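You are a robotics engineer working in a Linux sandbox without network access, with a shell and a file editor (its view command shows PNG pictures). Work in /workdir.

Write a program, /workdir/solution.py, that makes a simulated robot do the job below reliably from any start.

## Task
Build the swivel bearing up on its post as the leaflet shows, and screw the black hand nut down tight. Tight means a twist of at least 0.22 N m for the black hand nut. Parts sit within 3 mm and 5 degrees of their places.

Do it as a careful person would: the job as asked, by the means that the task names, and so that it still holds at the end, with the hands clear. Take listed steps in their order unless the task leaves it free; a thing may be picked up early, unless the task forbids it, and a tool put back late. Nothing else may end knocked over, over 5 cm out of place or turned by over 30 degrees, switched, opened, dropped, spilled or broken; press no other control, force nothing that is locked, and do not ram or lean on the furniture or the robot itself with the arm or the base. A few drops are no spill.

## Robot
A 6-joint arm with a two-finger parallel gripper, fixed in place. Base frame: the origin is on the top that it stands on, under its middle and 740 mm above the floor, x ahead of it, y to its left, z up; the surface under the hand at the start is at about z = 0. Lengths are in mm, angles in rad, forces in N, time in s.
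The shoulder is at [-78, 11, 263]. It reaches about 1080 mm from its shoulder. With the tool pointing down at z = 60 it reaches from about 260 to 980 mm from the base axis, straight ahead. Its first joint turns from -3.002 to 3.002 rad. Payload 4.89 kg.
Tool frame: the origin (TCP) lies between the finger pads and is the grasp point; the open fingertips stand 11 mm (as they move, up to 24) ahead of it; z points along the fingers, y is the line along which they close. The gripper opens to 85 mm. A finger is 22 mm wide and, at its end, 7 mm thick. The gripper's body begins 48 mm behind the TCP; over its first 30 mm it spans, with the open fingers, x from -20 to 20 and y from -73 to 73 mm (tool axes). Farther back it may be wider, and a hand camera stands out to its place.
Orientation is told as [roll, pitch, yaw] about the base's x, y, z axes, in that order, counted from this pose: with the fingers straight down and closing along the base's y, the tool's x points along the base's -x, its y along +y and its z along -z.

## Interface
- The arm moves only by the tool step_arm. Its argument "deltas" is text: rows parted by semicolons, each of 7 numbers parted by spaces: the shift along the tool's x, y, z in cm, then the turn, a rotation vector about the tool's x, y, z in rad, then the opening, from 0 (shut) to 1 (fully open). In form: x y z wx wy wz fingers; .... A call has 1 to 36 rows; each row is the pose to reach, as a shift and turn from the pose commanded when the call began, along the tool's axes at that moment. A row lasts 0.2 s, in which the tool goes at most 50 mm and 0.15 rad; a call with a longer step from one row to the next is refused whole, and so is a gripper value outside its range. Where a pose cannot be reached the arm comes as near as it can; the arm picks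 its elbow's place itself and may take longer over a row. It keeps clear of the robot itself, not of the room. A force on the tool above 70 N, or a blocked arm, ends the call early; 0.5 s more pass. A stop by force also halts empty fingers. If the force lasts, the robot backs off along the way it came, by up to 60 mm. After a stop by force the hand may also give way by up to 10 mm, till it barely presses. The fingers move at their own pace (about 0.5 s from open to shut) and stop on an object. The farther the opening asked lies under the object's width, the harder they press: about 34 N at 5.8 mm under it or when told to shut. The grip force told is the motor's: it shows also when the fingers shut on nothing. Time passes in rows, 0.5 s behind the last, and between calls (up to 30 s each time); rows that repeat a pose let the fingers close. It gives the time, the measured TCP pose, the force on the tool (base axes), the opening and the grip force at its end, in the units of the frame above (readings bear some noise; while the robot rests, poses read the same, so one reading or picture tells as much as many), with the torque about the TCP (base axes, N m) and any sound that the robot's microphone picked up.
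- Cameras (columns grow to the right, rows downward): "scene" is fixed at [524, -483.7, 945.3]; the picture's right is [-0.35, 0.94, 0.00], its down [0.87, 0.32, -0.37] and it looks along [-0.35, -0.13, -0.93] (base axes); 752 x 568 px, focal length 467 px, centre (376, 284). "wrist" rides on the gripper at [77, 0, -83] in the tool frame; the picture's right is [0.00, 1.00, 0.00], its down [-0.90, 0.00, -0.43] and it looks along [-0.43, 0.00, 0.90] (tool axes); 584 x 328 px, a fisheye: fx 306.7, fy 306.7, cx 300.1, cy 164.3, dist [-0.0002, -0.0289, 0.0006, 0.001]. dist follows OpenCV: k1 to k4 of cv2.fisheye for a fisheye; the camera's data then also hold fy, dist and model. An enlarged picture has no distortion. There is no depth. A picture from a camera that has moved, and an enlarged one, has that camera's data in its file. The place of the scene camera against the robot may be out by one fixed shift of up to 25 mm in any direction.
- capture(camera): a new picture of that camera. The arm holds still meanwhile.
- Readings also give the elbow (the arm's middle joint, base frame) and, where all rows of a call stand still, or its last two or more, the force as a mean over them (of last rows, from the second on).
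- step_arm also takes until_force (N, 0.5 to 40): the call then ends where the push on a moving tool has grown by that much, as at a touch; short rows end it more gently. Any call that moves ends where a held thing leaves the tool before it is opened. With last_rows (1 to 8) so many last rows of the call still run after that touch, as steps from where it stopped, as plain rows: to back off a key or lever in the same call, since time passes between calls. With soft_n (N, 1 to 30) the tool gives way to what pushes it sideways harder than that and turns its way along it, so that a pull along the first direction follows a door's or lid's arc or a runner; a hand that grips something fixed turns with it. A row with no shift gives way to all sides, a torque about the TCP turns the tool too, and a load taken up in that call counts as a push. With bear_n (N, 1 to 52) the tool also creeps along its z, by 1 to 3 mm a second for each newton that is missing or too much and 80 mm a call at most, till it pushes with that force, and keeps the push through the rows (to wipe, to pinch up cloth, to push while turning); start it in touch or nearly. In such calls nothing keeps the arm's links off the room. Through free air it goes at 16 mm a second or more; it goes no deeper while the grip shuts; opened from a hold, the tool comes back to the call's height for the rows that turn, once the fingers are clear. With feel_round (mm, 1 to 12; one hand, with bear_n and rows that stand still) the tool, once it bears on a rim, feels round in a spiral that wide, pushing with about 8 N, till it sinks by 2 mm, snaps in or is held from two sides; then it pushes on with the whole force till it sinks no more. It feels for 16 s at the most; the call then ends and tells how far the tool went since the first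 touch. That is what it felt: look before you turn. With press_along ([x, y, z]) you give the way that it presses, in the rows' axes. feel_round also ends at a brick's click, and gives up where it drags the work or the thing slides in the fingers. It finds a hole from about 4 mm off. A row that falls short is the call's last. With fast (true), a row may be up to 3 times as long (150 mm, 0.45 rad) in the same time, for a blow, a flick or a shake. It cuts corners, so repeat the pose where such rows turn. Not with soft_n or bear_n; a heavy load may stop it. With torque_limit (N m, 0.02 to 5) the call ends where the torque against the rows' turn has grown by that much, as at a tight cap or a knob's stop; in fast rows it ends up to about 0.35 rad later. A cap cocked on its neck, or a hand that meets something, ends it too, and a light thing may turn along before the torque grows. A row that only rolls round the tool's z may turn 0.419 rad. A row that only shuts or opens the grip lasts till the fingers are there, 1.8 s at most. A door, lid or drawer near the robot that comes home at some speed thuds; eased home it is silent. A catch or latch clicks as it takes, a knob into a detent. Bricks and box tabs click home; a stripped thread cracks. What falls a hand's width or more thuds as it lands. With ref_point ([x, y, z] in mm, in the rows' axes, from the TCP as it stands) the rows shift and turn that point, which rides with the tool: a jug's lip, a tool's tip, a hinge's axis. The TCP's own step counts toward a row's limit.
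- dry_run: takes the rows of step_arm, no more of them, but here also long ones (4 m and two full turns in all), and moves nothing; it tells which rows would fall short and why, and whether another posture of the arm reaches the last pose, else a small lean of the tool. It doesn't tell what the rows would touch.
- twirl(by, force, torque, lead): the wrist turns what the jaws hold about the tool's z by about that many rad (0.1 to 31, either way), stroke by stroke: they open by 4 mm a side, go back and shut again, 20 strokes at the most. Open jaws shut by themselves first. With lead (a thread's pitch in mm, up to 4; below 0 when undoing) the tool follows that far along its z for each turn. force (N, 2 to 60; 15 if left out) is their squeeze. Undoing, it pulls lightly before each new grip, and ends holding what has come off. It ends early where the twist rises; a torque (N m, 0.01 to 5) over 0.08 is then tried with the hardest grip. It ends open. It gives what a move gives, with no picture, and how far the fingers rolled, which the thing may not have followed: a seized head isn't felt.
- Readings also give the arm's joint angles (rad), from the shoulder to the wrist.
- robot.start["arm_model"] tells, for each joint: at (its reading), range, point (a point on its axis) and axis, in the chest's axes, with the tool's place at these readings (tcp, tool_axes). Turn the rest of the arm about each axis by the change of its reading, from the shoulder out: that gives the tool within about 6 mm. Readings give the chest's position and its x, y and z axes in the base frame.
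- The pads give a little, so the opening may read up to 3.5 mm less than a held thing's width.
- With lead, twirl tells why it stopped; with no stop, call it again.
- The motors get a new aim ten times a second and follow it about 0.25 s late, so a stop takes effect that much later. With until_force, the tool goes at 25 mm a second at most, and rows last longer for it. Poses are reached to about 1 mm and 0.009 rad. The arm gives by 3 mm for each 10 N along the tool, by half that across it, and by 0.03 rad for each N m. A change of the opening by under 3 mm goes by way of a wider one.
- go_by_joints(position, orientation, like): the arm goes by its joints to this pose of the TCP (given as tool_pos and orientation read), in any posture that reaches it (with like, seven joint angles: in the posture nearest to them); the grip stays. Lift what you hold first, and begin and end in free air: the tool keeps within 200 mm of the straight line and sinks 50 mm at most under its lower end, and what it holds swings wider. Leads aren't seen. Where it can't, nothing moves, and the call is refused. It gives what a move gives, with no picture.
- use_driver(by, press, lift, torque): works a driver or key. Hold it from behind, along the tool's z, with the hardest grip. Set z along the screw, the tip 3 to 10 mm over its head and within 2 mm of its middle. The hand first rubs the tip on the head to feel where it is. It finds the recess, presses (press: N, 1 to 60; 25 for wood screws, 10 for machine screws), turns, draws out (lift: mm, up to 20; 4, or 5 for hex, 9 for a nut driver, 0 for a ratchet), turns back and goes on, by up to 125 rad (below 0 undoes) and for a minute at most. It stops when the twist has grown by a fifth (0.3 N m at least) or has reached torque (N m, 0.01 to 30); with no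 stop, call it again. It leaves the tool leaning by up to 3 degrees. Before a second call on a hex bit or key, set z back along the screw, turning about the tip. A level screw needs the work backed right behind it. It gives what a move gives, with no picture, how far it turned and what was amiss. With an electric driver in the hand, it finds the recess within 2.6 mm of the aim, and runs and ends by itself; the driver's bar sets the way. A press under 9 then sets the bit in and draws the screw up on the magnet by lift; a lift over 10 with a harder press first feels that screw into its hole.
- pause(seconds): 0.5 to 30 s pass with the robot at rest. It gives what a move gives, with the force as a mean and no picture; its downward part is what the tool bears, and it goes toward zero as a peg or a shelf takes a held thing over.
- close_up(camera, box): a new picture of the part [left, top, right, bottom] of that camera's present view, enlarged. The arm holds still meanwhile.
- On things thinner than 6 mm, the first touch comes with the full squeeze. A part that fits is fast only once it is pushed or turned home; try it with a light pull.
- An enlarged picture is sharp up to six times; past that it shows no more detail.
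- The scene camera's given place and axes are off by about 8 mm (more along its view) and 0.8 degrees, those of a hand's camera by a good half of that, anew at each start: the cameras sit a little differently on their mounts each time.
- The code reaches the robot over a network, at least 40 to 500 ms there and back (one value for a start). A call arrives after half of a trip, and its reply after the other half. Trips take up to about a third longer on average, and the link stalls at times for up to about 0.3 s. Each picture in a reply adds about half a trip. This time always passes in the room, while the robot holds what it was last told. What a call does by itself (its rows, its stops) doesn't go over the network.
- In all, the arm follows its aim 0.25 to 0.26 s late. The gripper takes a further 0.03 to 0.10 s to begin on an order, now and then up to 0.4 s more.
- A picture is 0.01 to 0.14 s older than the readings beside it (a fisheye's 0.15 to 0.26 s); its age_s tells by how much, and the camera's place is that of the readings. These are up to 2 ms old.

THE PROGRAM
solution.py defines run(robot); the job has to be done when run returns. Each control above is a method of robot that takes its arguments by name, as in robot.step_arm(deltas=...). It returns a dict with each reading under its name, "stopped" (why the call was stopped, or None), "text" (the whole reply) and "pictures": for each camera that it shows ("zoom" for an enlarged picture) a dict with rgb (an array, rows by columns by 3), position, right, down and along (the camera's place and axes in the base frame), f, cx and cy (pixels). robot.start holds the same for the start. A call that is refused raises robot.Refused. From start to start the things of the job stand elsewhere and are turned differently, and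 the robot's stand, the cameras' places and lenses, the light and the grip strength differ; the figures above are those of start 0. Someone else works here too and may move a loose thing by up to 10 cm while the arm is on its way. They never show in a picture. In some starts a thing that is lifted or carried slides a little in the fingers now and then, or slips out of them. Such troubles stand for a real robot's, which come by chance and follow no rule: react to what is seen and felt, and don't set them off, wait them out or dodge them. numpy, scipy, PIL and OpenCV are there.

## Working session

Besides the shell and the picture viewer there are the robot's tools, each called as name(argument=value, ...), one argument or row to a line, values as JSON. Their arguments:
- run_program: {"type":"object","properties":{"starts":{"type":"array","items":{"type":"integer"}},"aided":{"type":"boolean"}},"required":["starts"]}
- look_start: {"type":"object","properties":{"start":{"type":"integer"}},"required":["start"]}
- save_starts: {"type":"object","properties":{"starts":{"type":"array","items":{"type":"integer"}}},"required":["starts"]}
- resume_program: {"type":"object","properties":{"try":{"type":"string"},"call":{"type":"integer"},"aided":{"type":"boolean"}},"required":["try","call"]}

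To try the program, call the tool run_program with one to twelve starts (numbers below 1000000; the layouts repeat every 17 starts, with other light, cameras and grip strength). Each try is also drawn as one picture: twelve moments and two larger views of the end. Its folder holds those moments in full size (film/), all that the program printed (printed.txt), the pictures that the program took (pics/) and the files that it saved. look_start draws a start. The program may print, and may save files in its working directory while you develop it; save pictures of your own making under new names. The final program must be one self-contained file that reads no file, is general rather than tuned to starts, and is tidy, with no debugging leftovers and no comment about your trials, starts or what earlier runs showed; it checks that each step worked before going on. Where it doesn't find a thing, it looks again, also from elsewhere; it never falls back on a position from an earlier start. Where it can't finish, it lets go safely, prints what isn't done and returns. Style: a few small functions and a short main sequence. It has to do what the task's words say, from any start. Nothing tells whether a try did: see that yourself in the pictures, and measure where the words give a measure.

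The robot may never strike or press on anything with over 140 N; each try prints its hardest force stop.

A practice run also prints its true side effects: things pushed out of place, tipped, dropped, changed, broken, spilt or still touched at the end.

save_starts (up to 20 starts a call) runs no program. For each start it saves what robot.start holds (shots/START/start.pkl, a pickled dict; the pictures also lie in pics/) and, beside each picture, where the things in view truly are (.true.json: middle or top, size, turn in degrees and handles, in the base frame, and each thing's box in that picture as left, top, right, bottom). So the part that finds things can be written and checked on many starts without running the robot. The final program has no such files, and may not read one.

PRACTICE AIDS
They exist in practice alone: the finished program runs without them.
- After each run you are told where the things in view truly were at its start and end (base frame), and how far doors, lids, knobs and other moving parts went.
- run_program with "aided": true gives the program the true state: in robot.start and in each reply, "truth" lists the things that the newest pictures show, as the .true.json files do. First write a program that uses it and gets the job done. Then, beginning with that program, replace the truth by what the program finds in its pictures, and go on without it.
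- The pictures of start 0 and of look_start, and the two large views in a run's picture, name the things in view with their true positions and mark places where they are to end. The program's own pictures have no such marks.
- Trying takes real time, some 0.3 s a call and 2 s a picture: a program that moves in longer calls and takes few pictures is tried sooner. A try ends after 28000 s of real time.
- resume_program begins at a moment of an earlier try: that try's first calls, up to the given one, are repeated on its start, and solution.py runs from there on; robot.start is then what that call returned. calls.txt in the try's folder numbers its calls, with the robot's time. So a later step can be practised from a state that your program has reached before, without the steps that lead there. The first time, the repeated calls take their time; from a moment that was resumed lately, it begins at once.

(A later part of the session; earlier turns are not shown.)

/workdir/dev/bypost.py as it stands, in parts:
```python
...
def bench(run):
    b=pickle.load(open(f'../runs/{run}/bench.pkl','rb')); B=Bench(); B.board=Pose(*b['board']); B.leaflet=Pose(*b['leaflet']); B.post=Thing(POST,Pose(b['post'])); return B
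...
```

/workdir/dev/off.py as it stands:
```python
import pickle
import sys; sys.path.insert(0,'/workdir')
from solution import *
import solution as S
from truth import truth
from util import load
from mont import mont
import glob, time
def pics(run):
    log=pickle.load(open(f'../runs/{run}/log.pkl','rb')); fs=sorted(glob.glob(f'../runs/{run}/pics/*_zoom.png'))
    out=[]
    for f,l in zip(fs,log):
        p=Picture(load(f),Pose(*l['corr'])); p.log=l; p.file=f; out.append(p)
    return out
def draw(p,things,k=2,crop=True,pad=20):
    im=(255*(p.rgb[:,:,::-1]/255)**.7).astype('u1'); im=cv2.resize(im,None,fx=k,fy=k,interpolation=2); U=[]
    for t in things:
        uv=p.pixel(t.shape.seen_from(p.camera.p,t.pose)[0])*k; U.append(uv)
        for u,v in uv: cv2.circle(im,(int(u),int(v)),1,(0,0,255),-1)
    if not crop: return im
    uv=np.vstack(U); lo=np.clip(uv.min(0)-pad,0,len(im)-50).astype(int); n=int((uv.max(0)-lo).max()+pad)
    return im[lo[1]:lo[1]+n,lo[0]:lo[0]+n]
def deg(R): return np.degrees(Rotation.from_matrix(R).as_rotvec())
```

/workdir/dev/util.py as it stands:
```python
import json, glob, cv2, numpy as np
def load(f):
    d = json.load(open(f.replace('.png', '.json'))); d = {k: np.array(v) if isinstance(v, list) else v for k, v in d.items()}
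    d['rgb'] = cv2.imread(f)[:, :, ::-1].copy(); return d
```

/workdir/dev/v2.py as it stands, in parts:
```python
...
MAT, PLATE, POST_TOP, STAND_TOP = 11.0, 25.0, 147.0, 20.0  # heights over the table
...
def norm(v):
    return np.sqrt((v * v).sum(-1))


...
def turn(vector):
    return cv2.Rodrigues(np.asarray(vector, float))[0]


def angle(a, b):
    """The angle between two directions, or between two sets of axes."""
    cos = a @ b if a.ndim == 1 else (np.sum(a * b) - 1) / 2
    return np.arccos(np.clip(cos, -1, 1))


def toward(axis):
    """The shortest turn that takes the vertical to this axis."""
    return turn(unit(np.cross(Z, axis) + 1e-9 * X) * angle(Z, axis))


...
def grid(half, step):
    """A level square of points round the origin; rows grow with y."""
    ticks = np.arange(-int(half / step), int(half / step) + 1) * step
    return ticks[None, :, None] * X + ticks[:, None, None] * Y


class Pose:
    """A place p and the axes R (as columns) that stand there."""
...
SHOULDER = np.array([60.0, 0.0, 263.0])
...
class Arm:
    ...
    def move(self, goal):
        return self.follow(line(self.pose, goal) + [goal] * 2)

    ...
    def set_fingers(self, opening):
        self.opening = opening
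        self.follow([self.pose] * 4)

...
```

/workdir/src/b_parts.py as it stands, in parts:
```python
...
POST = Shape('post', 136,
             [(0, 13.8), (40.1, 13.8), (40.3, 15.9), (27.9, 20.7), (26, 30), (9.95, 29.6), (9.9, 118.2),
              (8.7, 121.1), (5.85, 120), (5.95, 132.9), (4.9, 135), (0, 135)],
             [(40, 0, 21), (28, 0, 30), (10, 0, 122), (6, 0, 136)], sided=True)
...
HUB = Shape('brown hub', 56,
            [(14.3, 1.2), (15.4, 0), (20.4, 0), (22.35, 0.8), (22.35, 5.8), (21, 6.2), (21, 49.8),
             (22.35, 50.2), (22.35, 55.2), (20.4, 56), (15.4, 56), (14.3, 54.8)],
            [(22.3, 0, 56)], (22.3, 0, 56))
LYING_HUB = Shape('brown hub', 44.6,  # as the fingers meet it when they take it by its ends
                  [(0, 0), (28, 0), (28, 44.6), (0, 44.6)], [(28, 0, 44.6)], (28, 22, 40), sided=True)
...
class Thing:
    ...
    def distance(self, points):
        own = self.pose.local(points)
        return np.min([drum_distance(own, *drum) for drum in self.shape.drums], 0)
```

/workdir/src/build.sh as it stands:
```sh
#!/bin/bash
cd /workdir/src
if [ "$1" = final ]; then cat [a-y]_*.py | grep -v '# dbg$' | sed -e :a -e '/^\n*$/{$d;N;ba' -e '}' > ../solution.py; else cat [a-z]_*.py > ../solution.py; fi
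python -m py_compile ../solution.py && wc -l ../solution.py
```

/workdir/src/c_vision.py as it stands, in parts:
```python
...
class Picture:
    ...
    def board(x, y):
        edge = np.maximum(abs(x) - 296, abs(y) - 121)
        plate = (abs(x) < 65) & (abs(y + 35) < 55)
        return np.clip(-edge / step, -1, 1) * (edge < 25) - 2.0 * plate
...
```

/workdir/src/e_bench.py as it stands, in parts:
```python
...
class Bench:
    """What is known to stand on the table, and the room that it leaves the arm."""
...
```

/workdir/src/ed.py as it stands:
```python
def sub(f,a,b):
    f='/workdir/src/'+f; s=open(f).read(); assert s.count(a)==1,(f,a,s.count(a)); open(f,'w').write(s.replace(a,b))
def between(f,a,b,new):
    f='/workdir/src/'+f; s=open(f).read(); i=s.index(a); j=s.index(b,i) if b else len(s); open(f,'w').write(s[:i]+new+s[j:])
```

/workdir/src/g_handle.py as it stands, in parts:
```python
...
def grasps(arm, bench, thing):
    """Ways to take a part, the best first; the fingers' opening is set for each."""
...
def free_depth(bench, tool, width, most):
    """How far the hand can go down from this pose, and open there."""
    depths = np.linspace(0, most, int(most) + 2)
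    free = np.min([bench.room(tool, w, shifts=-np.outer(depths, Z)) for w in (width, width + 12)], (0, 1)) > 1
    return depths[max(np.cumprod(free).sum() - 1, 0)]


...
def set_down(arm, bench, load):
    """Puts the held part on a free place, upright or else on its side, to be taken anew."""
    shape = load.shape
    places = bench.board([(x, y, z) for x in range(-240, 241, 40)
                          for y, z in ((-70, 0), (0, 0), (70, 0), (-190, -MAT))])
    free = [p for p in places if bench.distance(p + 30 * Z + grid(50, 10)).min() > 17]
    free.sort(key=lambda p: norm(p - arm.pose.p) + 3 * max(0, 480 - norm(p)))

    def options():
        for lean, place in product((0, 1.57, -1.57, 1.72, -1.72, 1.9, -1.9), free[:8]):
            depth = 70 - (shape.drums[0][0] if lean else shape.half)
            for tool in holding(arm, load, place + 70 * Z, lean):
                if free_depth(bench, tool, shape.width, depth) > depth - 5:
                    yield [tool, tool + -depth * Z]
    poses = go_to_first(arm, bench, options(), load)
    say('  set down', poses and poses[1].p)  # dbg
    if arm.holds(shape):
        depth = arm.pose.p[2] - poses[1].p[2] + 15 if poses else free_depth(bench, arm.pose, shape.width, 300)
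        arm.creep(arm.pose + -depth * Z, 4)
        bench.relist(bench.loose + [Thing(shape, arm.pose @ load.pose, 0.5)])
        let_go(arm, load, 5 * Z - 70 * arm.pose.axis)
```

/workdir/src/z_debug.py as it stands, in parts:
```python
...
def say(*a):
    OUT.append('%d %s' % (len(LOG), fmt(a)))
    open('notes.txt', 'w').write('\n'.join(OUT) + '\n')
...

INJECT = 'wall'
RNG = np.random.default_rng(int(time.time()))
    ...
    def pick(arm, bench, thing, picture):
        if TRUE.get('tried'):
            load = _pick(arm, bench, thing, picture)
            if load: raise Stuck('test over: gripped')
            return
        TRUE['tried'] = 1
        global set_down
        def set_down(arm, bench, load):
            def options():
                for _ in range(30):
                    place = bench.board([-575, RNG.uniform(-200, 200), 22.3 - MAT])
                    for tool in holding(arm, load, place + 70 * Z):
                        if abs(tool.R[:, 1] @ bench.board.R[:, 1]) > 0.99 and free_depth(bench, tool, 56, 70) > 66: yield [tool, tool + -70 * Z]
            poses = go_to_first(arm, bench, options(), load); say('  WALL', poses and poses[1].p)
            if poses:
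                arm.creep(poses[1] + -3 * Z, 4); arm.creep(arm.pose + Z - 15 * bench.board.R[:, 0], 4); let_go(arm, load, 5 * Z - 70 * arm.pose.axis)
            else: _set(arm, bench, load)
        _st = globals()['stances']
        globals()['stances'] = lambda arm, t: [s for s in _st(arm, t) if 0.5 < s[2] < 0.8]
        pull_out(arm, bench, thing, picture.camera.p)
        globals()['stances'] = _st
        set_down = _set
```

View /tmp/m.png

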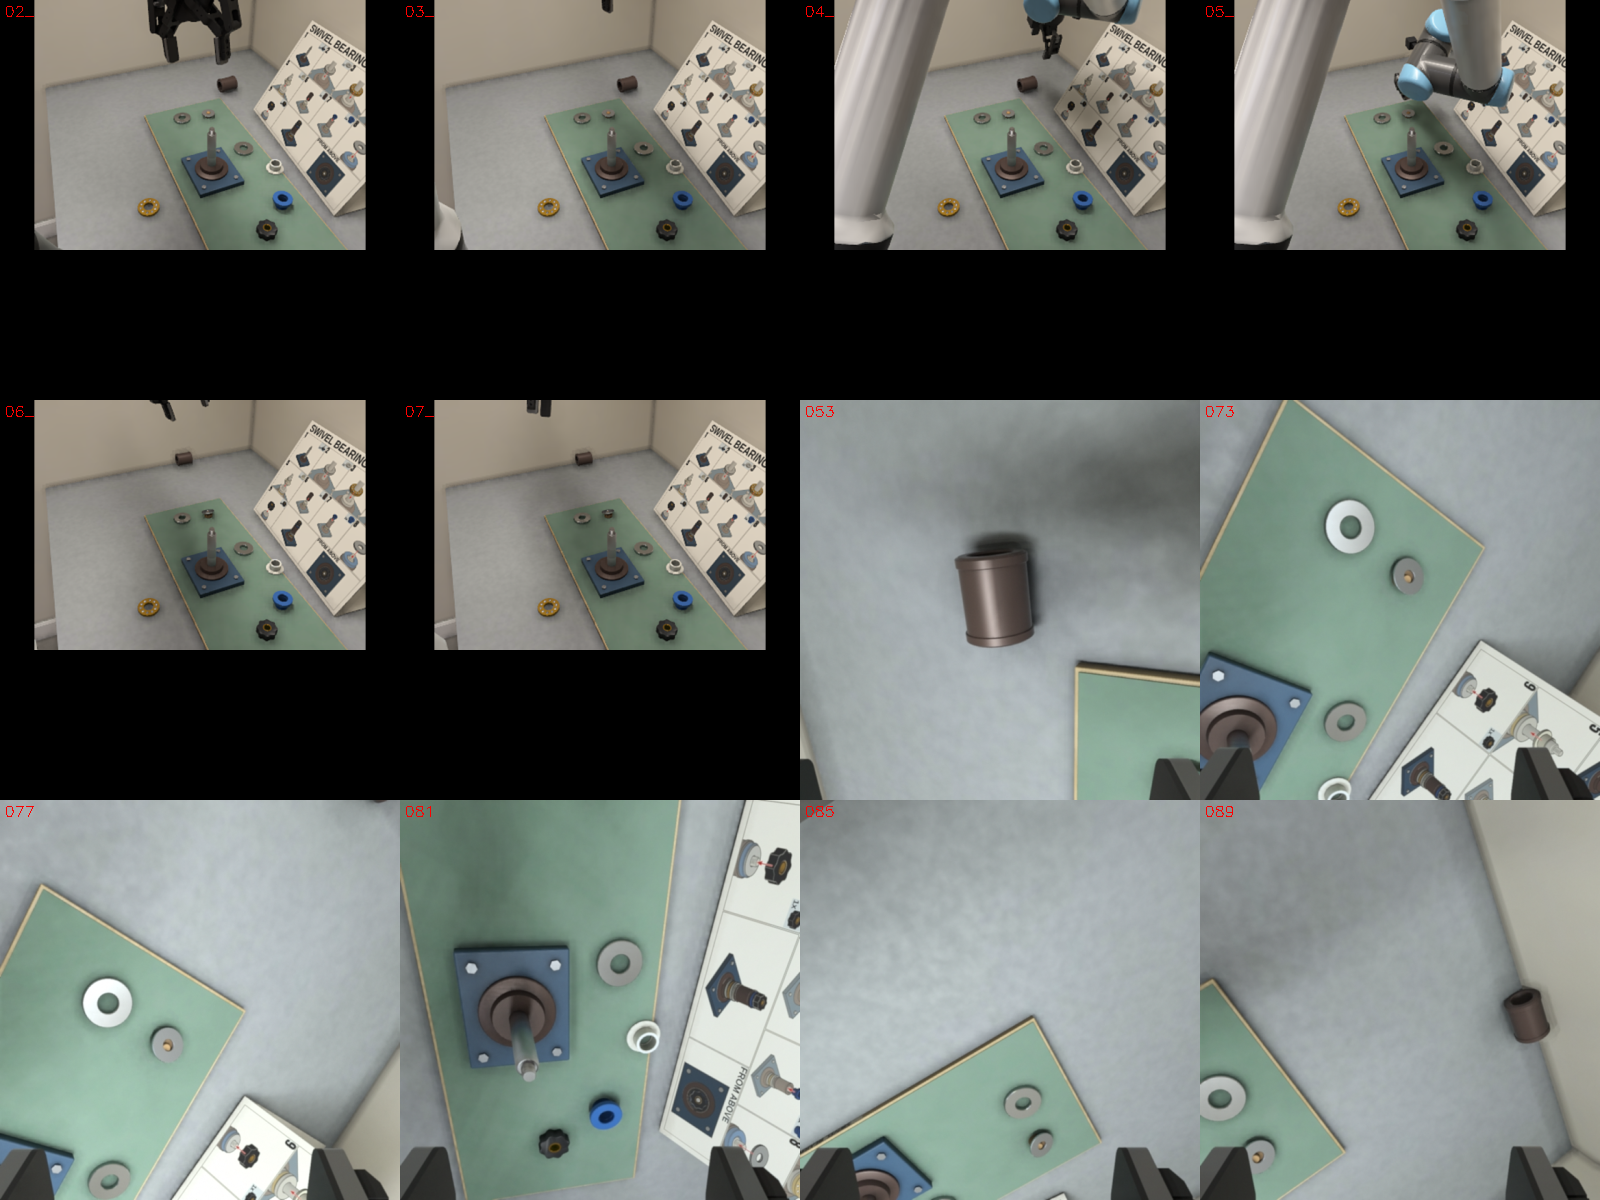

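```bash
cd /workdir/src; python3 - <<'E'
from ed import *
sub('g_handle.py','bench.distance(p + 30 * Z + grid(50, 10)).min() > 17','bench.distance(p + 12 * Z + grid(50, 10)).min() > 10')
E
./build.sh; cd ../dev; cat > wallsim.py <<'E'
from off import *
class A:
    opening=58.; width=40.; mount=Pose([77,0,-83]); joints=np.array([0,0,1.9,1.9,1.57,0])
    def travel_cost(self,pose): return Arm.travel_cost(self,pose)
    def was_refused(self,p): return False
for run in ('040_start6','039_start1029','040_start16','039_start1025','040_start0'):
    b=pickle.load(open(f'../runs/{run}/bench.pkl','rb'))
    B=Bench(); B.board=Pose(*b['board']); B.leaflet=Pose(*b['leaflet']); B.post=Thing(POST,Pose(b['post']))
    out=[]
    for x,y,ax in [(-585,y,1) for y in (-300,-150,0,150)]+[(-350,378,0),(400,378,0),(0,-148,0),(-323,0,1)]:
        p=B.board([x,y,22.3-MAT]); axis=B.board.R[:,ax]; arm=A()
        lying=Thing(LYING_HUB,Pose(p))
        g=next((q for q in grasps(arm,B,lying) if abs(q[1].R[:,1]@axis)>0.985),None)
        n=next(grasps(arm,B,Thing(HUB,Pose(p,toward(axis)))),None)
        out.append('r%.0f:%s%s'%(norm((p-SHOULDER)[:2]),'N' if n else '','E%.1f'%angle(g[1].axis,-Z) if g else '-'))
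    print(run,' '.join(out),flush=True)
E
timeout 570 python3 wallsim.py
```

```text
1413 ../solution.py
040_start6 r895:E0.6 r907:E0.6 r943:E0.6 r1000:E0.6 r944:- r681:E0.6 r344:NE0.0 r699:NE0.0
039_start1029 r960:E0.6 r947:E0.6 r958:E0.6 r992:E0.6 r883:E0.8 r523:- r362:NE0.0 r700:NE0.0
040_start16 r993:E0.6 r1004:E0.6 r1036:E0.8 r1088:- r1014:- r674:E0.6 r434:NE0.0 r788:NE0.0
039_start1025 r895:E0.6 r899:E0.6 r927:E0.6 r977:E0.6 r908:- r632:- r324:NE0.0 r678:NE0.0
040_start0 r1014:E0.6 r1030:E0.6 r1068:- r1124:- r1057:- r715:E0.6 r468:NE0.0 r823:NE0.0
```

```bash
cd /workdir/src; python3 - <<'E'
from ed import *
sub('z_debug.py','0.5 < s[2] < 0.8','0.5 < -s[2] < 0.7')
sub('z_debug.py','RNG.uniform(-200, 200)','RNG.uniform(-250, -50)')
E
./build.sh
```

```text
1413 ../solution.py
```

run_program(
  starts=[6,16],
  aided=true,
)

```text
start 6: the program crashed; ended at 153 s after 50 calls; force stops 0; side effects: sw hub is still touched; picture: runs/041_start6/film.png
truly, at the start (base frame, mm): steel bearing race middle [416.0, -396.0, 15.0], turned -66.0 degrees; brass ball cage middle [184.0, -220.0, 16.0], turned -129.0 degrees; steel bearing race middle [599.0, -162.0, 12.0], turned 153.0 degrees; white lower bush middle [191.0, -146.0, 10.0], turned 173.0 degrees; brown swivel hub middle [731.0, -229.0, 21.0], turned -90.0 degrees; blue upper bush middle [294.0, -370.0, 23.0], turned -89.0 degrees; wide top washer middle [590.0, -345.0, 22.0], turned 0.0 degrees; black hand nut middle [185.0, -357.0, 19.0], turned 87.0 degrees; swivel leaflet middle [347.0, -561.0, 133.0], turned 179.0 degrees; swivel job board middle [370.0, -295.0, 13.0], turned 180.0 degrees; swivel post middle [370.0, -260.0, 79.0], turned 180.0 degrees
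truly, at the end (base frame, mm): steel bearing race middle [416.0, -396.0, 15.0], turned -66.0 degrees; brass ball cage middle [184.0, -220.0, 16.0], turned -129.0 degrees; steel bearing race middle [599.0, -162.0, 12.0], turned 153.0 degrees; white lower bush middle [191.0, -146.0, 10.0], turned 173.0 degrees; brown swivel hub middle [945.0, -59.0, 21.0], turned 179.0 degrees; blue upper bush middle [294.0, -370.0, 23.0], turned -89.0 degrees; wide top washer middle [590.0, -345.0, 22.0], turned 0.0 degrees; black hand nut middle [185.0, -357.0, 19.0], turned 87.0 degrees
cpu 63 calls 50 pics 12 t 152.7
Traceback (most recent call last):
  File "solution.py", line 1327, in run
    try: _run(spy)
         ~~~~^^^^^
  File "solution.py", line 1282, in run
    add_part(arm, bench, shape, height)
    ~~~~~~~~^^^^^^^^^^^^^^^^^^^^^^^^^^^
  File "solution.py", line 1240, in add_part
    load = sighting and pick(arm, bench, *sighting)
                        ~~~~^^^^^^^^^^^^^^^^^^^^^^^
  File "solution.py", line 1411, in pick
    pull_out(arm, bench, thing, picture.camera.p)
    ~~~~~~~~^^^^^^^^^^^^^^^^^^^^^^^^^^^^^^^^^^^^^
  File "solution.py", line 1078, in pull_out
    set_down(arm, bench, load)
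    ~~~~~~~~^^^^^^^^^^^^^^^^^^
  File "solution.py", line 1407, in set_down
    arm.creep(poses[1] + -3 * Z, 4); arm.creep(arm.pose + Z - 15 * bench.board.R[:, 0], 4); let_go(arm, load, 5 * Z - 70 * arm.pose.axis)
                                               ~~~~~~~~~~~~~^~~~~~~~~~~~~~~~~~~~~~~~~~
TypeError: unsupported operand type(s) for -: 'Pose' and 'float'

start 16: the program crashed; ended at 212 s after 67 calls; force stops 0; side effects: sw hub is still touched; picture: runs/041_start16/film.png
truly, at the start (base frame, mm): steel bearing race middle [704.0, -268.0, 15.0], turned -137.0 degrees; brass ball cage middle [432.0, -93.0, 5.0], turned -97.0 degrees; steel bearing race middle [515.0, -370.0, 15.0], turned 83.0 degrees; white lower bush middle [423.0, -407.0, 21.0], turned -1.0 degrees; brown swivel hub middle [820.0, -468.0, 22.0], turned -177.0 degrees; blue upper bush middle [321.0, -361.0, 23.0], turned -111.0 degrees; wide top washer middle [690.0, -345.0, 22.0], turned 0.0 degrees; black hand nut middle [273.0, -295.0, 19.0], turned 106.0 degrees; swivel post middle [470.0, -260.0, 79.0], turned -180.0 degrees; swivel job board middle [470.0, -295.0, 13.0], turned -180.0 degrees; swivel leaflet middle [458.0, -565.0, 133.0], turned 175.0 degrees
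truly, at the end (base frame, mm): steel bearing race middle [704.0, -268.0, 15.0], turned -137.0 degrees; brass ball cage middle [432.0, -93.0, 5.0], turned -97.0 degrees; steel bearing race middle [515.0, -370.0, 15.0], turned 83.0 degrees; white lower bush middle [423.0, -407.0, 21.0], turned -1.0 degrees; brown swivel hub middle [1047.0, -59.0, 22.0], turned 180.0 degrees; blue upper bush middle [321.0, -361.0, 23.0], turned -111.0 degrees; wide top washer middle [690.0, -345.0, 22.0], turned 0.0 degrees; black hand nut middle [273.0, -295.0, 19.0], turned 106.0 degrees
cpu 109 calls 67 pics 18 t 211.5
Traceback (most recent call last):
  File "solution.py", line 1327, in run
    try: _run(spy)
         ~~~~^^^^^
  File "solution.py", line 1282, in run
    add_part(arm, bench, shape, height)
    ~~~~~~~~^^^^^^^^^^^^^^^^^^^^^^^^^^^
  File "solution.py", line 1240, in add_part
    load = sighting and pick(arm, bench, *sighting)
                        ~~~~^^^^^^^^^^^^^^^^^^^^^^^
  File "solution.py", line 1411, in pick
    pull_out(arm, bench, thing, picture.camera.p)
    ~~~~~~~~^^^^^^^^^^^^^^^^^^^^^^^^^^^^^^^^^^^^^
  File "solution.py", line 1078, in pull_out
    set_down(arm, bench, load)
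    ~~~~~~~~^^^^^^^^^^^^^^^^^^
  File "solution.py", line 1407, in set_down
    arm.creep(poses[1] + -3 * Z, 4); arm.creep(arm.pose + Z - 15 * bench.board.R[:, 0], 4); let_go(arm, load, 5 * Z - 70 * arm.pose.axis)
                                               ~~~~~~~~~~~~~^~~~~~~~~~~~~~~~~~~~~~~~~~
TypeError: unsupported operand type(s) for -: 'Pose' and 'float'
```

```bash
cd /workdir; for s in 6 16; do echo == $s; grep -v " dry \|as much as was" runs/041_start$s/notes.txt | sed 's/ vs .*//; s/\] \[.*//' | cut -c1-130 | head -18; grep -c " dry " runs/041_start$s/notes.txt; done
```

```text
== 6
5 POST 0.70 [371.0 -260.4 79.0
12 brown hub 0.47 [730.3 -230.7 24.1] lean 95 err [-0.7 -1.7 3.1] true lean 90
12   pull out [730.3 -229.6 22.3] True
12   grip 55.90 [-0.29 0.23 0.29] tilt 0.59 pitch 0.59 [-0.3 -0.7 2.0]
12   WALL [939.6 -59.4 40.1]
0
== 16
5 POST 0.68 [469.0 -258.9 79.0
18 brown hub 0.63 [818.9 -467.0 22.2] lean 90 err [-1.1 1.0 0.2] true lean 90
18   pull out [818.9 -466.9 22.3] True
18   grip 56.20 [0.79 -0.50 0.29] tilt 0.59 pitch 0.59 [-0.50 -0.40 1.00]
18   WALL [1038.1 -58.8 40.1]
0
```

```bash
cd /workdir/src; python3 - <<'E'
from ed import *
sub('z_debug.py','arm.pose + Z - 15 * bench.board.R[:, 0]','arm.pose + (Z - 15 * bench.board.R[:, 0])')
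E
./build.sh
```

```text
1413 ../solution.py
```

run_program(
  starts=[6,16],
  aided=true,
)

```text
start 6: the program ran to its end; ended at 465 s after 141 calls; force stops 0; side effects: none; picture: runs/042_start6/film.png
truly, at the start (base frame, mm): steel bearing race middle [416.0, -396.0, 15.0], turned -66.0 degrees; brass ball cage middle [184.0, -220.0, 16.0], turned -129.0 degrees; steel bearing race middle [599.0, -162.0, 12.0], turned 153.0 degrees; white lower bush middle [191.0, -146.0, 10.0], turned 173.0 degrees; brown swivel hub middle [731.0, -229.0, 21.0], turned -90.0 degrees; blue upper bush middle [294.0, -370.0, 23.0], turned -89.0 degrees; wide top washer middle [590.0, -345.0, 22.0], turned 0.0 degrees; black hand nut middle [185.0, -357.0, 19.0], turned 87.0 degrees; swivel leaflet middle [347.0, -561.0, 133.0], turned 179.0 degrees; swivel job board middle [370.0, -295.0, 13.0], turned 180.0 degrees; swivel post middle [370.0, -260.0, 79.0], turned 180.0 degrees
truly, at the end (base frame, mm): steel bearing race middle [416.0, -396.0, 15.0], turned -66.0 degrees; brass ball cage middle [184.0, -220.0, 16.0], turned -129.0 degrees; steel bearing race middle [599.0, -162.0, 12.0], turned 153.0 degrees; white lower bush middle [191.0, -146.0, 10.0], turned 173.0 degrees; brown swivel hub middle [481.0, -128.0, 21.0], turned 150.0 degrees; blue upper bush middle [294.0, -370.0, 23.0], turned -89.0 degrees; wide top washer middle [590.0, -345.0, 22.0], turned 0.0 degrees; swivel post middle [370.0, -260.0, 79.0], turned 180.0 degrees; swivel job board middle [370.0, -295.0, 13.0], turned 180.0 degrees; swivel leaflet middle [347.0, -561.0, 133.0], turned 179.0 degrees
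The brown hub was not gripped; looking again.
The brown hub was not gripped; looking again.
The brown hub was not gripped; looking again.
Stopped: test over: gripped. Not done: brown hub, steel race, brass ball cage, steel race, white lower bush, blue upper bush, washer, black hand nut
cpu 205 calls 141 pics 34 t 465.1

start 16: the program ran to its end; ended at 269 s after 99 calls; force stops 0; side effects: none; picture: runs/042_start16/film.png
truly, at the start (base frame, mm): steel bearing race middle [704.0, -268.0, 15.0], turned -137.0 degrees; brass ball cage middle [432.0, -93.0, 5.0], turned -97.0 degrees; steel bearing race middle [515.0, -370.0, 15.0], turned 83.0 degrees; white lower bush middle [423.0, -407.0, 21.0], turned -1.0 degrees; brown swivel hub middle [820.0, -468.0, 22.0], turned -177.0 degrees; blue upper bush middle [321.0, -361.0, 23.0], turned -111.0 degrees; wide top washer middle [690.0, -345.0, 22.0], turned 0.0 degrees; black hand nut middle [273.0, -295.0, 19.0], turned 106.0 degrees; swivel post middle [470.0, -260.0, 79.0], turned -180.0 degrees; swivel job board middle [470.0, -295.0, 13.0], turned -180.0 degrees; swivel leaflet middle [458.0, -565.0, 133.0], turned 175.0 degrees
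truly, at the end (base frame, mm): steel bearing race middle [704.0, -268.0, 15.0], turned -137.0 degrees; brass ball cage middle [432.0, -93.0, 5.0], turned -97.0 degrees; steel bearing race middle [515.0, -370.0, 15.0], turned 83.0 degrees; white lower bush middle [423.0, -407.0, 21.0], turned -1.0 degrees; brown swivel hub middle [708.0, -62.0, 22.0], turned -180.0 degrees; blue upper bush middle [321.0, -361.0, 23.0], turned -111.0 degrees; wide top washer middle [690.0, -345.0, 22.0], turned 0.0 degrees; black hand nut middle [273.0, -295.0, 19.0], turned 106.0 degrees; swivel post middle [470.0, -260.0, 79.0], turned -180.0 degrees; swivel job board middle [470.0, -295.0, 13.0], turned -180.0 degrees
The brown hub was not gripped; looking again.
The brown hub was not gripped; looking again.
Stopped: test over: gripped. Not done: brown hub, steel race, brass ball cage, steel race, white lower bush, blue upper bush, washer, black hand nut
cpu 106 calls 99 pics 21 t 268.7
```

```bash
cd /workdir; for s in 6 16; do echo == $s; grep -v " dry \|as much as was" runs/042_start$s/notes.txt | sed 's/ vs .*//; s/\] \[.*//' | cut -c1-130 | tail -n +5 | head -18; grep -c " dry " runs/042_start$s/notes.txt; done
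```

```text
== 6
12   WALL [939.7 -108.6 39.8]
29 brown hub 0.36 [957.8 -115.5 33.6] lean 71 err [-1.2 -6.5 12.6] true lean 90
29   no grasp
30 brown hub 0.43 [945.9 -114.6 35.5] lean 90 err [-13.1 -5.6 14.5] true lean 90
31   near 0.40 [954.2 -115.4 26.0] lean 98 err [-4.8 -6.4 5.0] true lean 90
31   no grasp
31   pull out [957.4 -113.5 22.3] True
31   grip 55.30 [0.24 0.07 0.71] tilt 0.59 pitch 0.59 [-0.4 -0.2 2.3]
31   set down [482.6 -100.5 38.3]
33 brown hub 0.49 [490.7 -107.7 24.1] lean 85 err [-0.3 -0.7 3.1] true lean 90
34   near 0.51 [492.4 -107.3 21.0] lean 90 err [1.4 -0.3 -0.0] true lean 90
34   grip 42.40 [0.30 0.42 0.19] tilt 0.39 pitch 1.96 [-0.20 -0.20 0.20]
0
== 16
12   WALL [1038.4 -182.9 39.9]
15 brown hub 0.33 [1043.0 -176.7 42.6] lean 92 err [-15.0 4.3 20.6] true lean 90
16   near 0.48 [1041.6 -180.4 31.2] lean 91 err [-16.4 0.6 9.2] true lean 90
17   near 0.37 [1053.3 -174.5 24.7] lean 92 err [-4.7 6.5 2.7] true lean 90
17   no grasp
17   pull out [1054.7 -174.5 22.3] True
17   grip 56.00 [0.30 -0.14 0.69] tilt 0.59 pitch 0.59 [-0.1 -0.2 2.3]
17   set down [702.8 -103.2 40.5]
20 brown hub 0.57 [712.4 -103.4 22.6] lean 91 err [-0.6 1.6 0.6] true lean 90
21   near 0.54 [712.1 -104.0 21.1] lean 91 err [-0.9 1.0 -0.9] true lean 90
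21   grip 43.20 [-1.01 0.56 -0.45] tilt 0.80 pitch 0.79 [0.30 0.30 0.20]
0
```

```bash
cd /workdir/src; python3 - <<'E'
from ed import *
sub('z_debug.py',"INJECT = 'wall'","INJECT = 'lean'")
open('z_debug.py','a').write('''
if INJECT == 'lean':
    DROPPED = set()
    def dropper(f):
        def g(arm, bench, load, height):
            key = len(bench.built)
            if key in DROPPED or len(DROPPED) > 7: return f(arm, bench, load, height)
            DROPPED.add(key)
            if RNG.random() < 0.45 or load.shape is HUB: return f(arm, bench, load, height)
            arm.move(arm.pose + turn(Z * RNG.uniform(0, 6.3)) @ X * (load.shape.drums[0][0] + RNG.uniform(12, 20)))
            arm.move(arm.pose + -max(0, free_depth(bench, arm.pose, load.shape.width, arm.pose(load.pose.p)[2] - height - 12) - 5) * Z)
            keep = arm.opening; arm.set_fingers(load.shape.width + 8); arm.move(arm.pose + 90 * Z); arm.set_fingers(keep)
            say('  DROP', load.shape.name, arm.pose.p); return False
        return g
    slide_on, screw_on = dropper(slide_on), dropper(screw_on)
''')
E
./build.sh
```

```text
1428 ../solution.py
```

run_program(
  starts=[1,4,8,13],
  aided=true,
)

```text
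start 1: the program ran to its end; ended at 1598 s after 559 calls; force stops 1, the hardest at 80 N; side effects: none; picture: runs/043_start1/film.png
truly, at the start (base frame, mm): steel bearing race middle [779.0, -195.0, 12.0], turned 68.0 degrees; brass ball cage middle [362.0, -385.0, 16.0], turned -4.0 degrees; steel bearing race middle [443.0, -380.0, 15.0], turned -119.0 degrees; white lower bush middle [334.0, -316.0, 21.0], turned -115.0 degrees; brown swivel hub middle [584.0, -205.0, 39.0], turned 19.0 degrees; blue upper bush middle [620.0, -349.0, 23.0], turned -142.0 degrees; wide top washer middle [690.0, -345.0, 22.0], turned 0.0 degrees; black hand nut middle [256.0, -406.0, 19.0], turned -120.0 degrees; swivel post middle [470.0, -260.0, 79.0], turned -180.0 degrees; swivel job board middle [470.0, -295.0, 13.0], turned -180.0 degrees; swivel leaflet middle [552.0, -550.0, 133.0], turned -180.0 degrees
truly, at the end (base frame, mm): steel bearing race middle [471.0, -260.0, 62.0], turned 62.0 degrees; brass ball cage middle [471.0, -259.0, 53.0], turned -12.0 degrees; steel bearing race middle [471.0, -260.0, 45.0], turned -118.0 degrees; white lower bush middle [470.0, -260.0, 76.0], turned -100.0 degrees; brown swivel hub middle [471.0, -260.0, 98.0], turned 10.0 degrees; blue upper bush middle [470.0, -259.0, 122.0], turned 19.0 degrees; wide top washer middle [470.0, -259.0, 135.0], turned 74.0 degrees; black hand nut middle [470.0, -259.0, 145.0], turned -159.0 degrees; swivel post middle [470.0, -259.0, 79.0], turned -180.0 degrees; swivel job board middle [470.0, -295.0, 13.0], turned 180.0 degrees; swivel leaflet middle [549.0, -557.0, 133.0], turned -178.0 degrees
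The steel race slipped from the fingers.
The brass ball cage was not gripped; looking again.
The brass ball cage slipped from the fingers.
The blue upper bush slipped from the fingers.
Setting the blue upper bush down for a better grip.
The washer slipped from the fingers.
The black hand nut slipped from the fingers.
The black hand nut was not gripped; looking again.
The black hand nut was not gripped; looking again.
The black hand nut was not gripped; looking again.
The black hand nut was not gripped; looking again.
The black hand nut was not gripped; looking again.
Setting the black hand nut down for a better grip.
Setting the black hand nut down for a better grip.
Setting the black hand nut down for a better grip.
Setting the black hand nut down for a better grip.
The nut stopped at a twist of 0.60 N m.
The bearing is built and the nut is tight.
cpu 559 calls 559 pics 109 t 1597.9

start 4: the program ran to its end; ended at 1099 s after 408 calls; force stops 0; side effects: none; picture: runs/043_start4/film.png
truly, at the start (base frame, mm): steel bearing race middle [681.0, -57.0, 11.0], turned -167.0 degrees; brass ball cage middle [209.0, -291.0, 16.0], turned -87.0 degrees; steel bearing race middle [773.0, -132.0, 14.0], turned 138.0 degrees; white lower bush middle [390.0, -53.0, 16.0], turned 136.0 degrees; brown swivel hub middle [820.0, -290.0, 21.0], turned 90.0 degrees; blue upper bush middle [529.0, -285.0, 23.0], turned 99.0 degrees; wide top washer middle [690.0, -245.0, 22.0], turned 0.0 degrees; black hand nut middle [275.0, -202.0, 19.0], turned -10.0 degrees; swivel leaflet middle [516.0, -472.0, 133.0], turned -178.0 degrees; swivel job board middle [470.0, -195.0, 13.0], turned 180.0 degrees; swivel post middle [470.0, -160.0, 79.0],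 turned 180.0 degrees
truly, at the end (base frame, mm): steel bearing race middle [470.0, -160.0, 62.0], turned 121.0 degrees; brass ball cage middle [470.0, -160.0, 54.0], turned -37.0 degrees; steel bearing race middle [470.0, -160.0, 45.0], turned 117.0 degrees; white lower bush middle [435.0, -238.0, 27.0], turned -62.0 degrees; brown swivel hub middle [820.0, -290.0, 21.0], turned 90.0 degrees; blue upper bush middle [529.0, -285.0, 23.0], turned 99.0 degrees; wide top washer middle [690.0, -245.0, 22.0], turned 0.0 degrees; black hand nut middle [275.0, -202.0, 19.0], turned -10.0 degrees; swivel post middle [470.0, -160.0, 79.0], turned 180.0 degrees; swivel job board middle [470.0, -195.0, 13.0], turned 180.0 degrees; swivel leaflet middle [516.0, -472.0, 133.0], turned -178.0 degrees
The steel race slipped from the fingers.
The steel race was not gripped; looking again.
The steel race slipped from the fingers.
The white lower bush slipped from the fingers.
The white lower bush was not gripped; looking again.
The white lower bush was not gripped; looking again.
The white lower bush was not gripped; looking again.
The white lower bush was not gripped; looking again.
The white lower bush was not gripped; looking again.
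The white lower bush was not gripped; looking again.
The white lower bush was not gripped; looking again.
The white lower bush was not gripped; looking again.
The white lower bush was not gripped; looking again.
The white lower bush was not gripped; looking again.
The white lower bush was not gripped; looking again.
The white lower bush was not gripped; looking again.
The white lower bush was not gripped; looking again.
The white lower bush was not gripped; looking again.
Stopped: the white lower bush could not be put in its place. Not done: white lower bush, brown hub, blue upper bush, washer, black hand nut
cpu 490 calls 408 pics 77 t 1099.4

start 8: the program ran to its end; ended at 1174 s after 338 calls; force stops 0; side effects: none; picture: runs/043_start8/film.png
truly, at the start (base frame, mm): steel bearing race middle [551.0, 23.0, 4.0], turned 120.0 degrees; brass ball cage middle [326.0, -103.0, 16.0], turned -22.0 degrees; steel bearing race middle [755.0, -194.0, 15.0], turned -112.0 degrees; white lower bush middle [489.0, -62.0, 18.0], turned 103.0 degrees; brown swivel hub middle [523.0, -271.0, 39.0], turned -69.0 degrees; blue upper bush middle [402.0, -310.0, 23.0], turned 143.0 degrees; wide top washer middle [690.0, -245.0, 22.0], turned 0.0 degrees; black hand nut middle [278.0, -259.0, 19.0], turned -61.0 degrees; swivel post middle [470.0, -160.0, 79.0], turned 180.0 degrees; swivel job board middle [470.0, -195.0, 13.0], turned 180.0 degrees; swivel leaflet middle [406.0, -483.0, 133.0], turned -180.0 degrees
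truly, at the end (base frame, mm): steel bearing race middle [470.0, -160.0, 62.0], turned 66.0 degrees; brass ball cage middle [470.0, -160.0, 53.0], turned -29.0 degrees; steel bearing race middle [470.0, -159.0, 45.0], turned -138.0 degrees; white lower bush middle [470.0, -160.0, 76.0], turned 78.0 degrees; brown swivel hub middle [470.0, -160.0, 98.0], turned -56.0 degrees; blue upper bush middle [470.0, -160.0, 122.0], turned 165.0 degrees; wide top washer middle [470.0, -160.0, 135.0], turned 97.0 degrees; black hand nut middle [470.0, -160.0, 145.0], turned -38.0 degrees; swivel post middle [470.0, -160.0, 79.0], turned -180.0 degrees; swivel job board middle [470.0, -195.0, 13.0], turned 180.0 degrees; swivel leaflet middle [406.0, -483.0, 133.0], turned -180.0 degrees
The steel race slipped from the fingers.
The brass ball cage slipped from the fingers.
The steel race slipped from the fingers.
The white lower bush was not gripped; looking again.
The washer slipped from the fingers.
The washer was not gripped; looking again.
The washer was not gripped; looking again.
The washer was not gripped; looking again.
The nut stopped at a twist of 0.60 N m.
The bearing is built and the nut is tight.
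cpu 435 calls 338 pics 65 t 1172.9

start 13: the program ran to its end; ended at 1270 s after 361 calls; force stops 0; side effects: none; picture: runs/043_start13/film.png
truly, at the start (base frame, mm): steel bearing race middle [741.0, -64.0, 13.0], turned -29.0 degrees; brass ball cage middle [332.0, -323.0, 15.0], turned 178.0 degrees; steel bearing race middle [577.0, 6.0, 4.0], turned 137.0 degrees; white lower bush middle [332.0, -63.0, 19.0], turned 52.0 degrees; brown swivel hub middle [491.0, -36.0, 28.0], turned 156.0 degrees; blue upper bush middle [212.0, -313.0, 23.0], turned 131.0 degrees; wide top washer middle [690.0, -245.0, 22.0], turned 0.0 degrees; black hand nut middle [466.0, -275.0, 19.0], turned -166.0 degrees; swivel post middle [470.0, -160.0, 79.0], turned 180.0 degrees; swivel job board middle [470.0, -195.0, 13.0], turned 180.0 degrees
truly, at the end (base frame, mm): steel bearing race middle [470.0, -161.0, 62.0], turned 133.0 degrees; brass ball cage middle [470.0, -161.0, 53.0], turned -137.0 degrees; steel bearing race middle [470.0, -161.0, 45.0], turned 78.0 degrees; white lower bush middle [469.0, -160.0, 76.0], turned 17.0 degrees; brown swivel hub middle [470.0, -160.0, 98.0], turned 131.0 degrees; blue upper bush middle [470.0, -160.0, 122.0], turned 172.0 degrees; wide top washer middle [470.0, -160.0, 135.0], turned 149.0 degrees; black hand nut middle [470.0, -160.0, 145.0], turned -161.0 degrees; swivel post middle [470.0, -160.0, 79.0], turned 180.0 degrees; swivel job board middle [470.0, -195.0, 13.0], turned 180.0 degrees; swivel leaflet middle [492.0, -477.0, 133.0], turned -178.0 degrees
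The steel race slipped from the fingers.
The steel race slipped from the fingers.
The washer slipped from the fingers.
The washer was not gripped; looking again.
The washer was not gripped; looking again.
The washer was not gripped; looking again.
The washer was not gripped; looking again.
The washer was not gripped; looking again.
The washer was not gripped; looking again.
The washer was not gripped; looking again.
The washer was not gripped; looking again.
The washer was not gripped; looking again.
The washer was not gripped; looking again.
The nut stopped at a twist of 0.60 N m.
The bearing is built and the nut is tight.
cpu 582 calls 361 pics 71 t 1269.4
```

```bash
cd /workdir; for s in 1 4 8 13; do echo == $s; grep -v " dry \|as much as was\| ring " runs/043_start$s/notes.txt | sed 's/ vs .*//; s/\] \[.*//; s/ err \[[^]]*\]//' | awk '/DROP/{n=7} n>0{print; n--}' | grep -v "  hand\|slid\|near" | cut -c1-100 | head -24; done
```

```text
== 1
14   DROP steel race [437.9 -275.1 248.7]
15   on post None
16   on post None
17   on post None
18 steel race 0.66 [442.5 -379.3 15.0] lean 1 true lean 0
19   grip 48.70 [0.14 0.10 -0.14] tilt 0.00 pitch 0.01 [-0.90 -0.50 0.30]
26   DROP brass ball cage [458.8 -224.9 264.2]
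27   on post None
28   on post None
29   on post None
29 brass ball cage 0.67 [453.7 -219.2 38.2] lean 34 true lean 34
30   grip 47.70 [-0.47 -0.03 -0.03] tilt 0.41 pitch 0.20 [0.20 0.90 0.30]
48   DROP blue upper bush [442.6 -246.5 256.8]
49   on post None
50   on post None
51   on post None
55 blue upper bush 0.69 [260.1 -114.7 12.0] lean 180 true lean 180
56   grip 42.00 [-0.06 0.16 0.75] tilt 0.39 pitch 2.76 [-0.60 -0.10 0.50]
65   DROP washer [457.4 -287.0 260.8]
66   on post None
67   on post None
68   on post None
70 washer 0.72 [418.8 -318.1 20.4] lean 39 true lean 143
71   grip 37.80 [1.0 -2.2 2.2] tilt 0.67 pitch 0.00 [2.8 -1.1 9.9]
== 4
27   DROP steel race [445.3 -123.5 226.9]
28   on post None
29   on post None
30   on post None
30 steel race 0.83 [449.8 -130.1 45.3] lean 52 true lean 52
31   grip 49.90 [0.15 0.82 0.45] tilt 0.53 pitch 0.39 [0.4 -0.9 1.4]
37   DROP white lower bush [460.5 -192.1 201.6]
38   on post None
39   on post None
40   on post None
42 white lower bush 0.55 [450.4 -251.7 25.8] lean 114 true lean 114
43   grip 41.40 [-0.35 0.35 0.12] tilt 0.46 pitch 1.57 [-0.40 0.40 0.00]
== 8
14   DROP steel race [498.7 -135.9 209.0]
15   on post None
16   on post None
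17   on post None
17 steel race 0.67 [497.6 -136.5 38.4] lean 28 true lean 27
18   grip 50.20 [0.82 -0.61 0.20] tilt 0.49 pitch 0.00 [-0.20 -0.30 0.10]
30   DROP steel race [457.8 -125.6 190.2]
31   on post None
32   on post None
33   on post None
33 steel race 0.76 [459.7 -126.9 46.2] lean 53 true lean 53
34   grip 49.70 [-0.46 -0.64 -0.33] tilt 0.55 pitch 0.39 [-0.90 0.20 0.40]
52   DROP washer [442.9 -134.5 260.1]
53   on post None
54   on post None
55   on post None
55 washer 0.72 [423.9 -136.8 25.9] lean 10 true lean 171
55   no grasp
56 washer 0.72 [424.8 -133.3 25.8] lean 9 true lean 171
== 13
14   DROP steel race [500.4 -135.7 172.2]
15   on post None
16   on post None
17   on post None
17 steel race 0.65 [495.1 -134.8 38.5] lean 29 true lean 28
18   grip 48.40 [0.69 -0.27 0.81] tilt 0.50 pitch 0.00 [0.4 0.3 1.1]
27   DROP steel race [458.5 -123.9 248.1]
28   on post None
29   on post None
30   on post None
30 steel race 0.62 [438.5 -70.6 13.7] lean 0 true lean 180
31   grip 48.00 [-0.07 -0.55 0.76] tilt 0.00 pitch 0.01 [0.30 0.80 0.80]
51   DROP washer [440.9 -137.0 260.5]
52   on post None
53   on post None
54   on post None
54 washer 0.70 [433.4 -127.1 25.8] lean 10 true lean 169
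54   no grasp
55 washer 0.72 [433.9 -130.9 25.8] lean 13 true lean 169
```

```bash
cd /workdir; f() { grep -v " dry \|as much as was\| ring \|on post None" runs/043_start$1/notes.txt | sed 's/ vs .*//' ; }; echo == 1; f 1 | sed -n '/DROP black/,$p' | grep -v "  hand" | cut -c1-175 | head -24; echo == 4; f 4 | sed -n '/DROP white/,$p' | cut -c1-130 | head -13; echo == 13; f 13 | sed -n '/DROP washer/,$p' | cut -c1-120 | grep -v "no grasp" | head -18
```

```text
== 1
76   DROP black hand nut [504.6 -256.0 267.0]
79 black hand nut 0.63 [514.8 -258.0 40.1] lean 25 err [-1.2 1.0 0.1] true lean 154
80   near 0.63 [514.8 -258.2 39.8] lean 154 err [-1.2 0.8 -0.2] true lean 154
81   gone None
82 black hand nut 0.57 [510.8 -262.6 32.1] lean 31 err [-5.2 -3.6 -7.9] true lean 154
83   near 0.60 [514.9 -258.3 40.0] lean 154 err [-1.1 0.7 -0.0] true lean 154
84   gone None
85 black hand nut 0.44 [517.4 -248.6 14.9] lean 21 err [1.4 10.4 -25.1] true lean 154
85   no grasp
86 black hand nut 0.67 [515.5 -259.4 37.7] lean 25 err [-0.5 -0.4 -2.3] true lean 154
87   near 0.65 [514.8 -258.2 39.9] lean 154 err [-1.2 0.8 -0.1] true lean 154
88   gone None
89 black hand nut 0.62 [509.4 -253.4 30.1] lean 31 err [-6.6 5.6 -9.9] true lean 154
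89   no grasp
90 black hand nut 0.58 [516.0 -257.9 41.6] lean 27 err [-0.0 1.1 1.6] true lean 154
91   near 0.59 [514.9 -258.6 39.4] lean 154 err [-1.1 0.4 -0.6] true lean 154
92   near 0.58 [514.9 -258.5 39.5] lean 155 err [-1.1 0.5 -0.5] true lean 154
92   grip 39.20 [0.04 0.02 0.25] tilt 0.64 pitch 2.95 [0.20 0.20 0.50]
92   set down [636.3 -210.7 32.4]
93   on post 0.73 [0.32 -0.55 -0.89] 0.86
94 black hand nut 0.54 [632.2 -219.9 30.9] lean 90 err [-0.76 0.11 -0.05] true lean 90
95   near 0.56 [631.6 -219.9 30.3] lean 90 err [-1.4 0.1 -0.7] true lean 90
95   grip 39.40 [0.4 -0.2 1.3] tilt 0.78 pitch 0.79 [-0.30 0.80 0.60]
96   stop stopped in row 4: the force on the tool passed its limit at 80 N (the  [500.0 -272.3 165.7] [-10.1 -1.8 -3.3] 41.00
== 4
37   DROP white lower bush [460.5 -192.1 201.6]
42 white lower bush 0.55 [450.4 -251.7 25.8] lean 114 err [-0.6 0.3 -2.2] true lean 114
43   near 0.58 [450.2 -252.7 27.5] lean 114 err [-0.78 -0.68 -0.50] true lean 114
43   grip 41.40 [-0.35 0.35 0.12] tilt 0.46 pitch 1.57 [-0.40 0.40 0.00]
44 white lower bush 0.51 [449.8 -251.2 24.1] lean 114 err [0.8 0.8 -2.9] true lean 113
45   near 0.56 [448.5 -252.0 26.6] lean 113 err [-0.49 -0.00 -0.40] true lean 113
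45   grip 41.40 [0.52 0.27 -0.02] tilt 0.46 pitch 1.57 [-0.1 1.2 0.3]
46 white lower bush 0.36 [448.0 -251.4 26.5] lean 114 err [-1.01 -0.36 -0.55] true lean 113
47   near 0.47 [448.3 -251.5 27.0] lean 114 err [-0.75 -0.46 -0.03] true lean 113
47   grip 41.50 [0.25 -0.04 -0.21] tilt 0.47 pitch 1.57 [0.00 0.40 0.50]
48   not there white lower bush [448.3 -251.5 27.0] 0.10
50 white lower bush 0.56 [447.7 -251.2 25.1] lean 113 err [-1.3 -0.2 -1.9] true lean 113
51   near 0.59 [447.7 -251.9 26.4] lean 113 err [-1.3 -0.9 -0.6] true lean 113
== 13
51   DROP washer [440.9 -137.0 260.5]
54 washer 0.70 [433.4 -127.1 25.8] lean 10 err [0.4 2.9 -4.2] true lean 169
55 washer 0.72 [433.9 -130.9 25.8] lean 13 err [0.9 -0.9 -4.2] true lean 169
56 washer 0.67 [431.9 -129.7 26.8] lean 11 err [-1.1 0.3 -3.2] true lean 169
57 washer 0.69 [433.7 -127.2 25.7] lean 11 err [0.7 2.8 -4.3] true lean 169
58 washer 0.71 [434.9 -129.0 25.1] lean 13 err [1.9 1.0 -4.9] true lean 169
59 washer 0.72 [433.8 -130.8 25.7] lean 13 err [0.8 -0.8 -4.3] true lean 169
60 washer 0.67 [431.5 -129.9 26.3] lean 11 err [-1.5 0.1 -3.7] true lean 169
61 washer 0.69 [434.0 -127.2 25.8] lean 11 err [1.0 2.8 -4.2] true lean 169
62 washer 0.70 [434.8 -128.7 25.5] lean 12 err [1.8 1.3 -4.5] true lean 169
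63 washer 0.73 [433.8 -130.8 25.5] lean 13 err [0.8 -0.8 -4.5] true lean 169
64 washer 0.63 [432.7 -129.1 28.8] lean 11 err [-0.3 0.9 -1.2] true lean 169
65   near 0.69 [432.6 -129.2 28.7] lean 11 err [-0.4 0.8 -1.3] true lean 169
65   grip 36.80 [0.35 0.07 0.46] tilt 0.39 pitch 0.20 [0.80 0.70 -0.30]
66   hand 0.67 [469.3 -158.5 170.0] lean 2 err [-0.7 0.5 -2.0] true lean 178
66   slid [0.5 -0.6 3.2] [0.5 -0.6 1.3]
67   on post 0.73 [0.2 0.1 -1.4] 0.64
68 black hand nut 0.74 [465.4 -274.0 19.0] lean 1 err [-0.6 1.0 0.0] true lean 0
```

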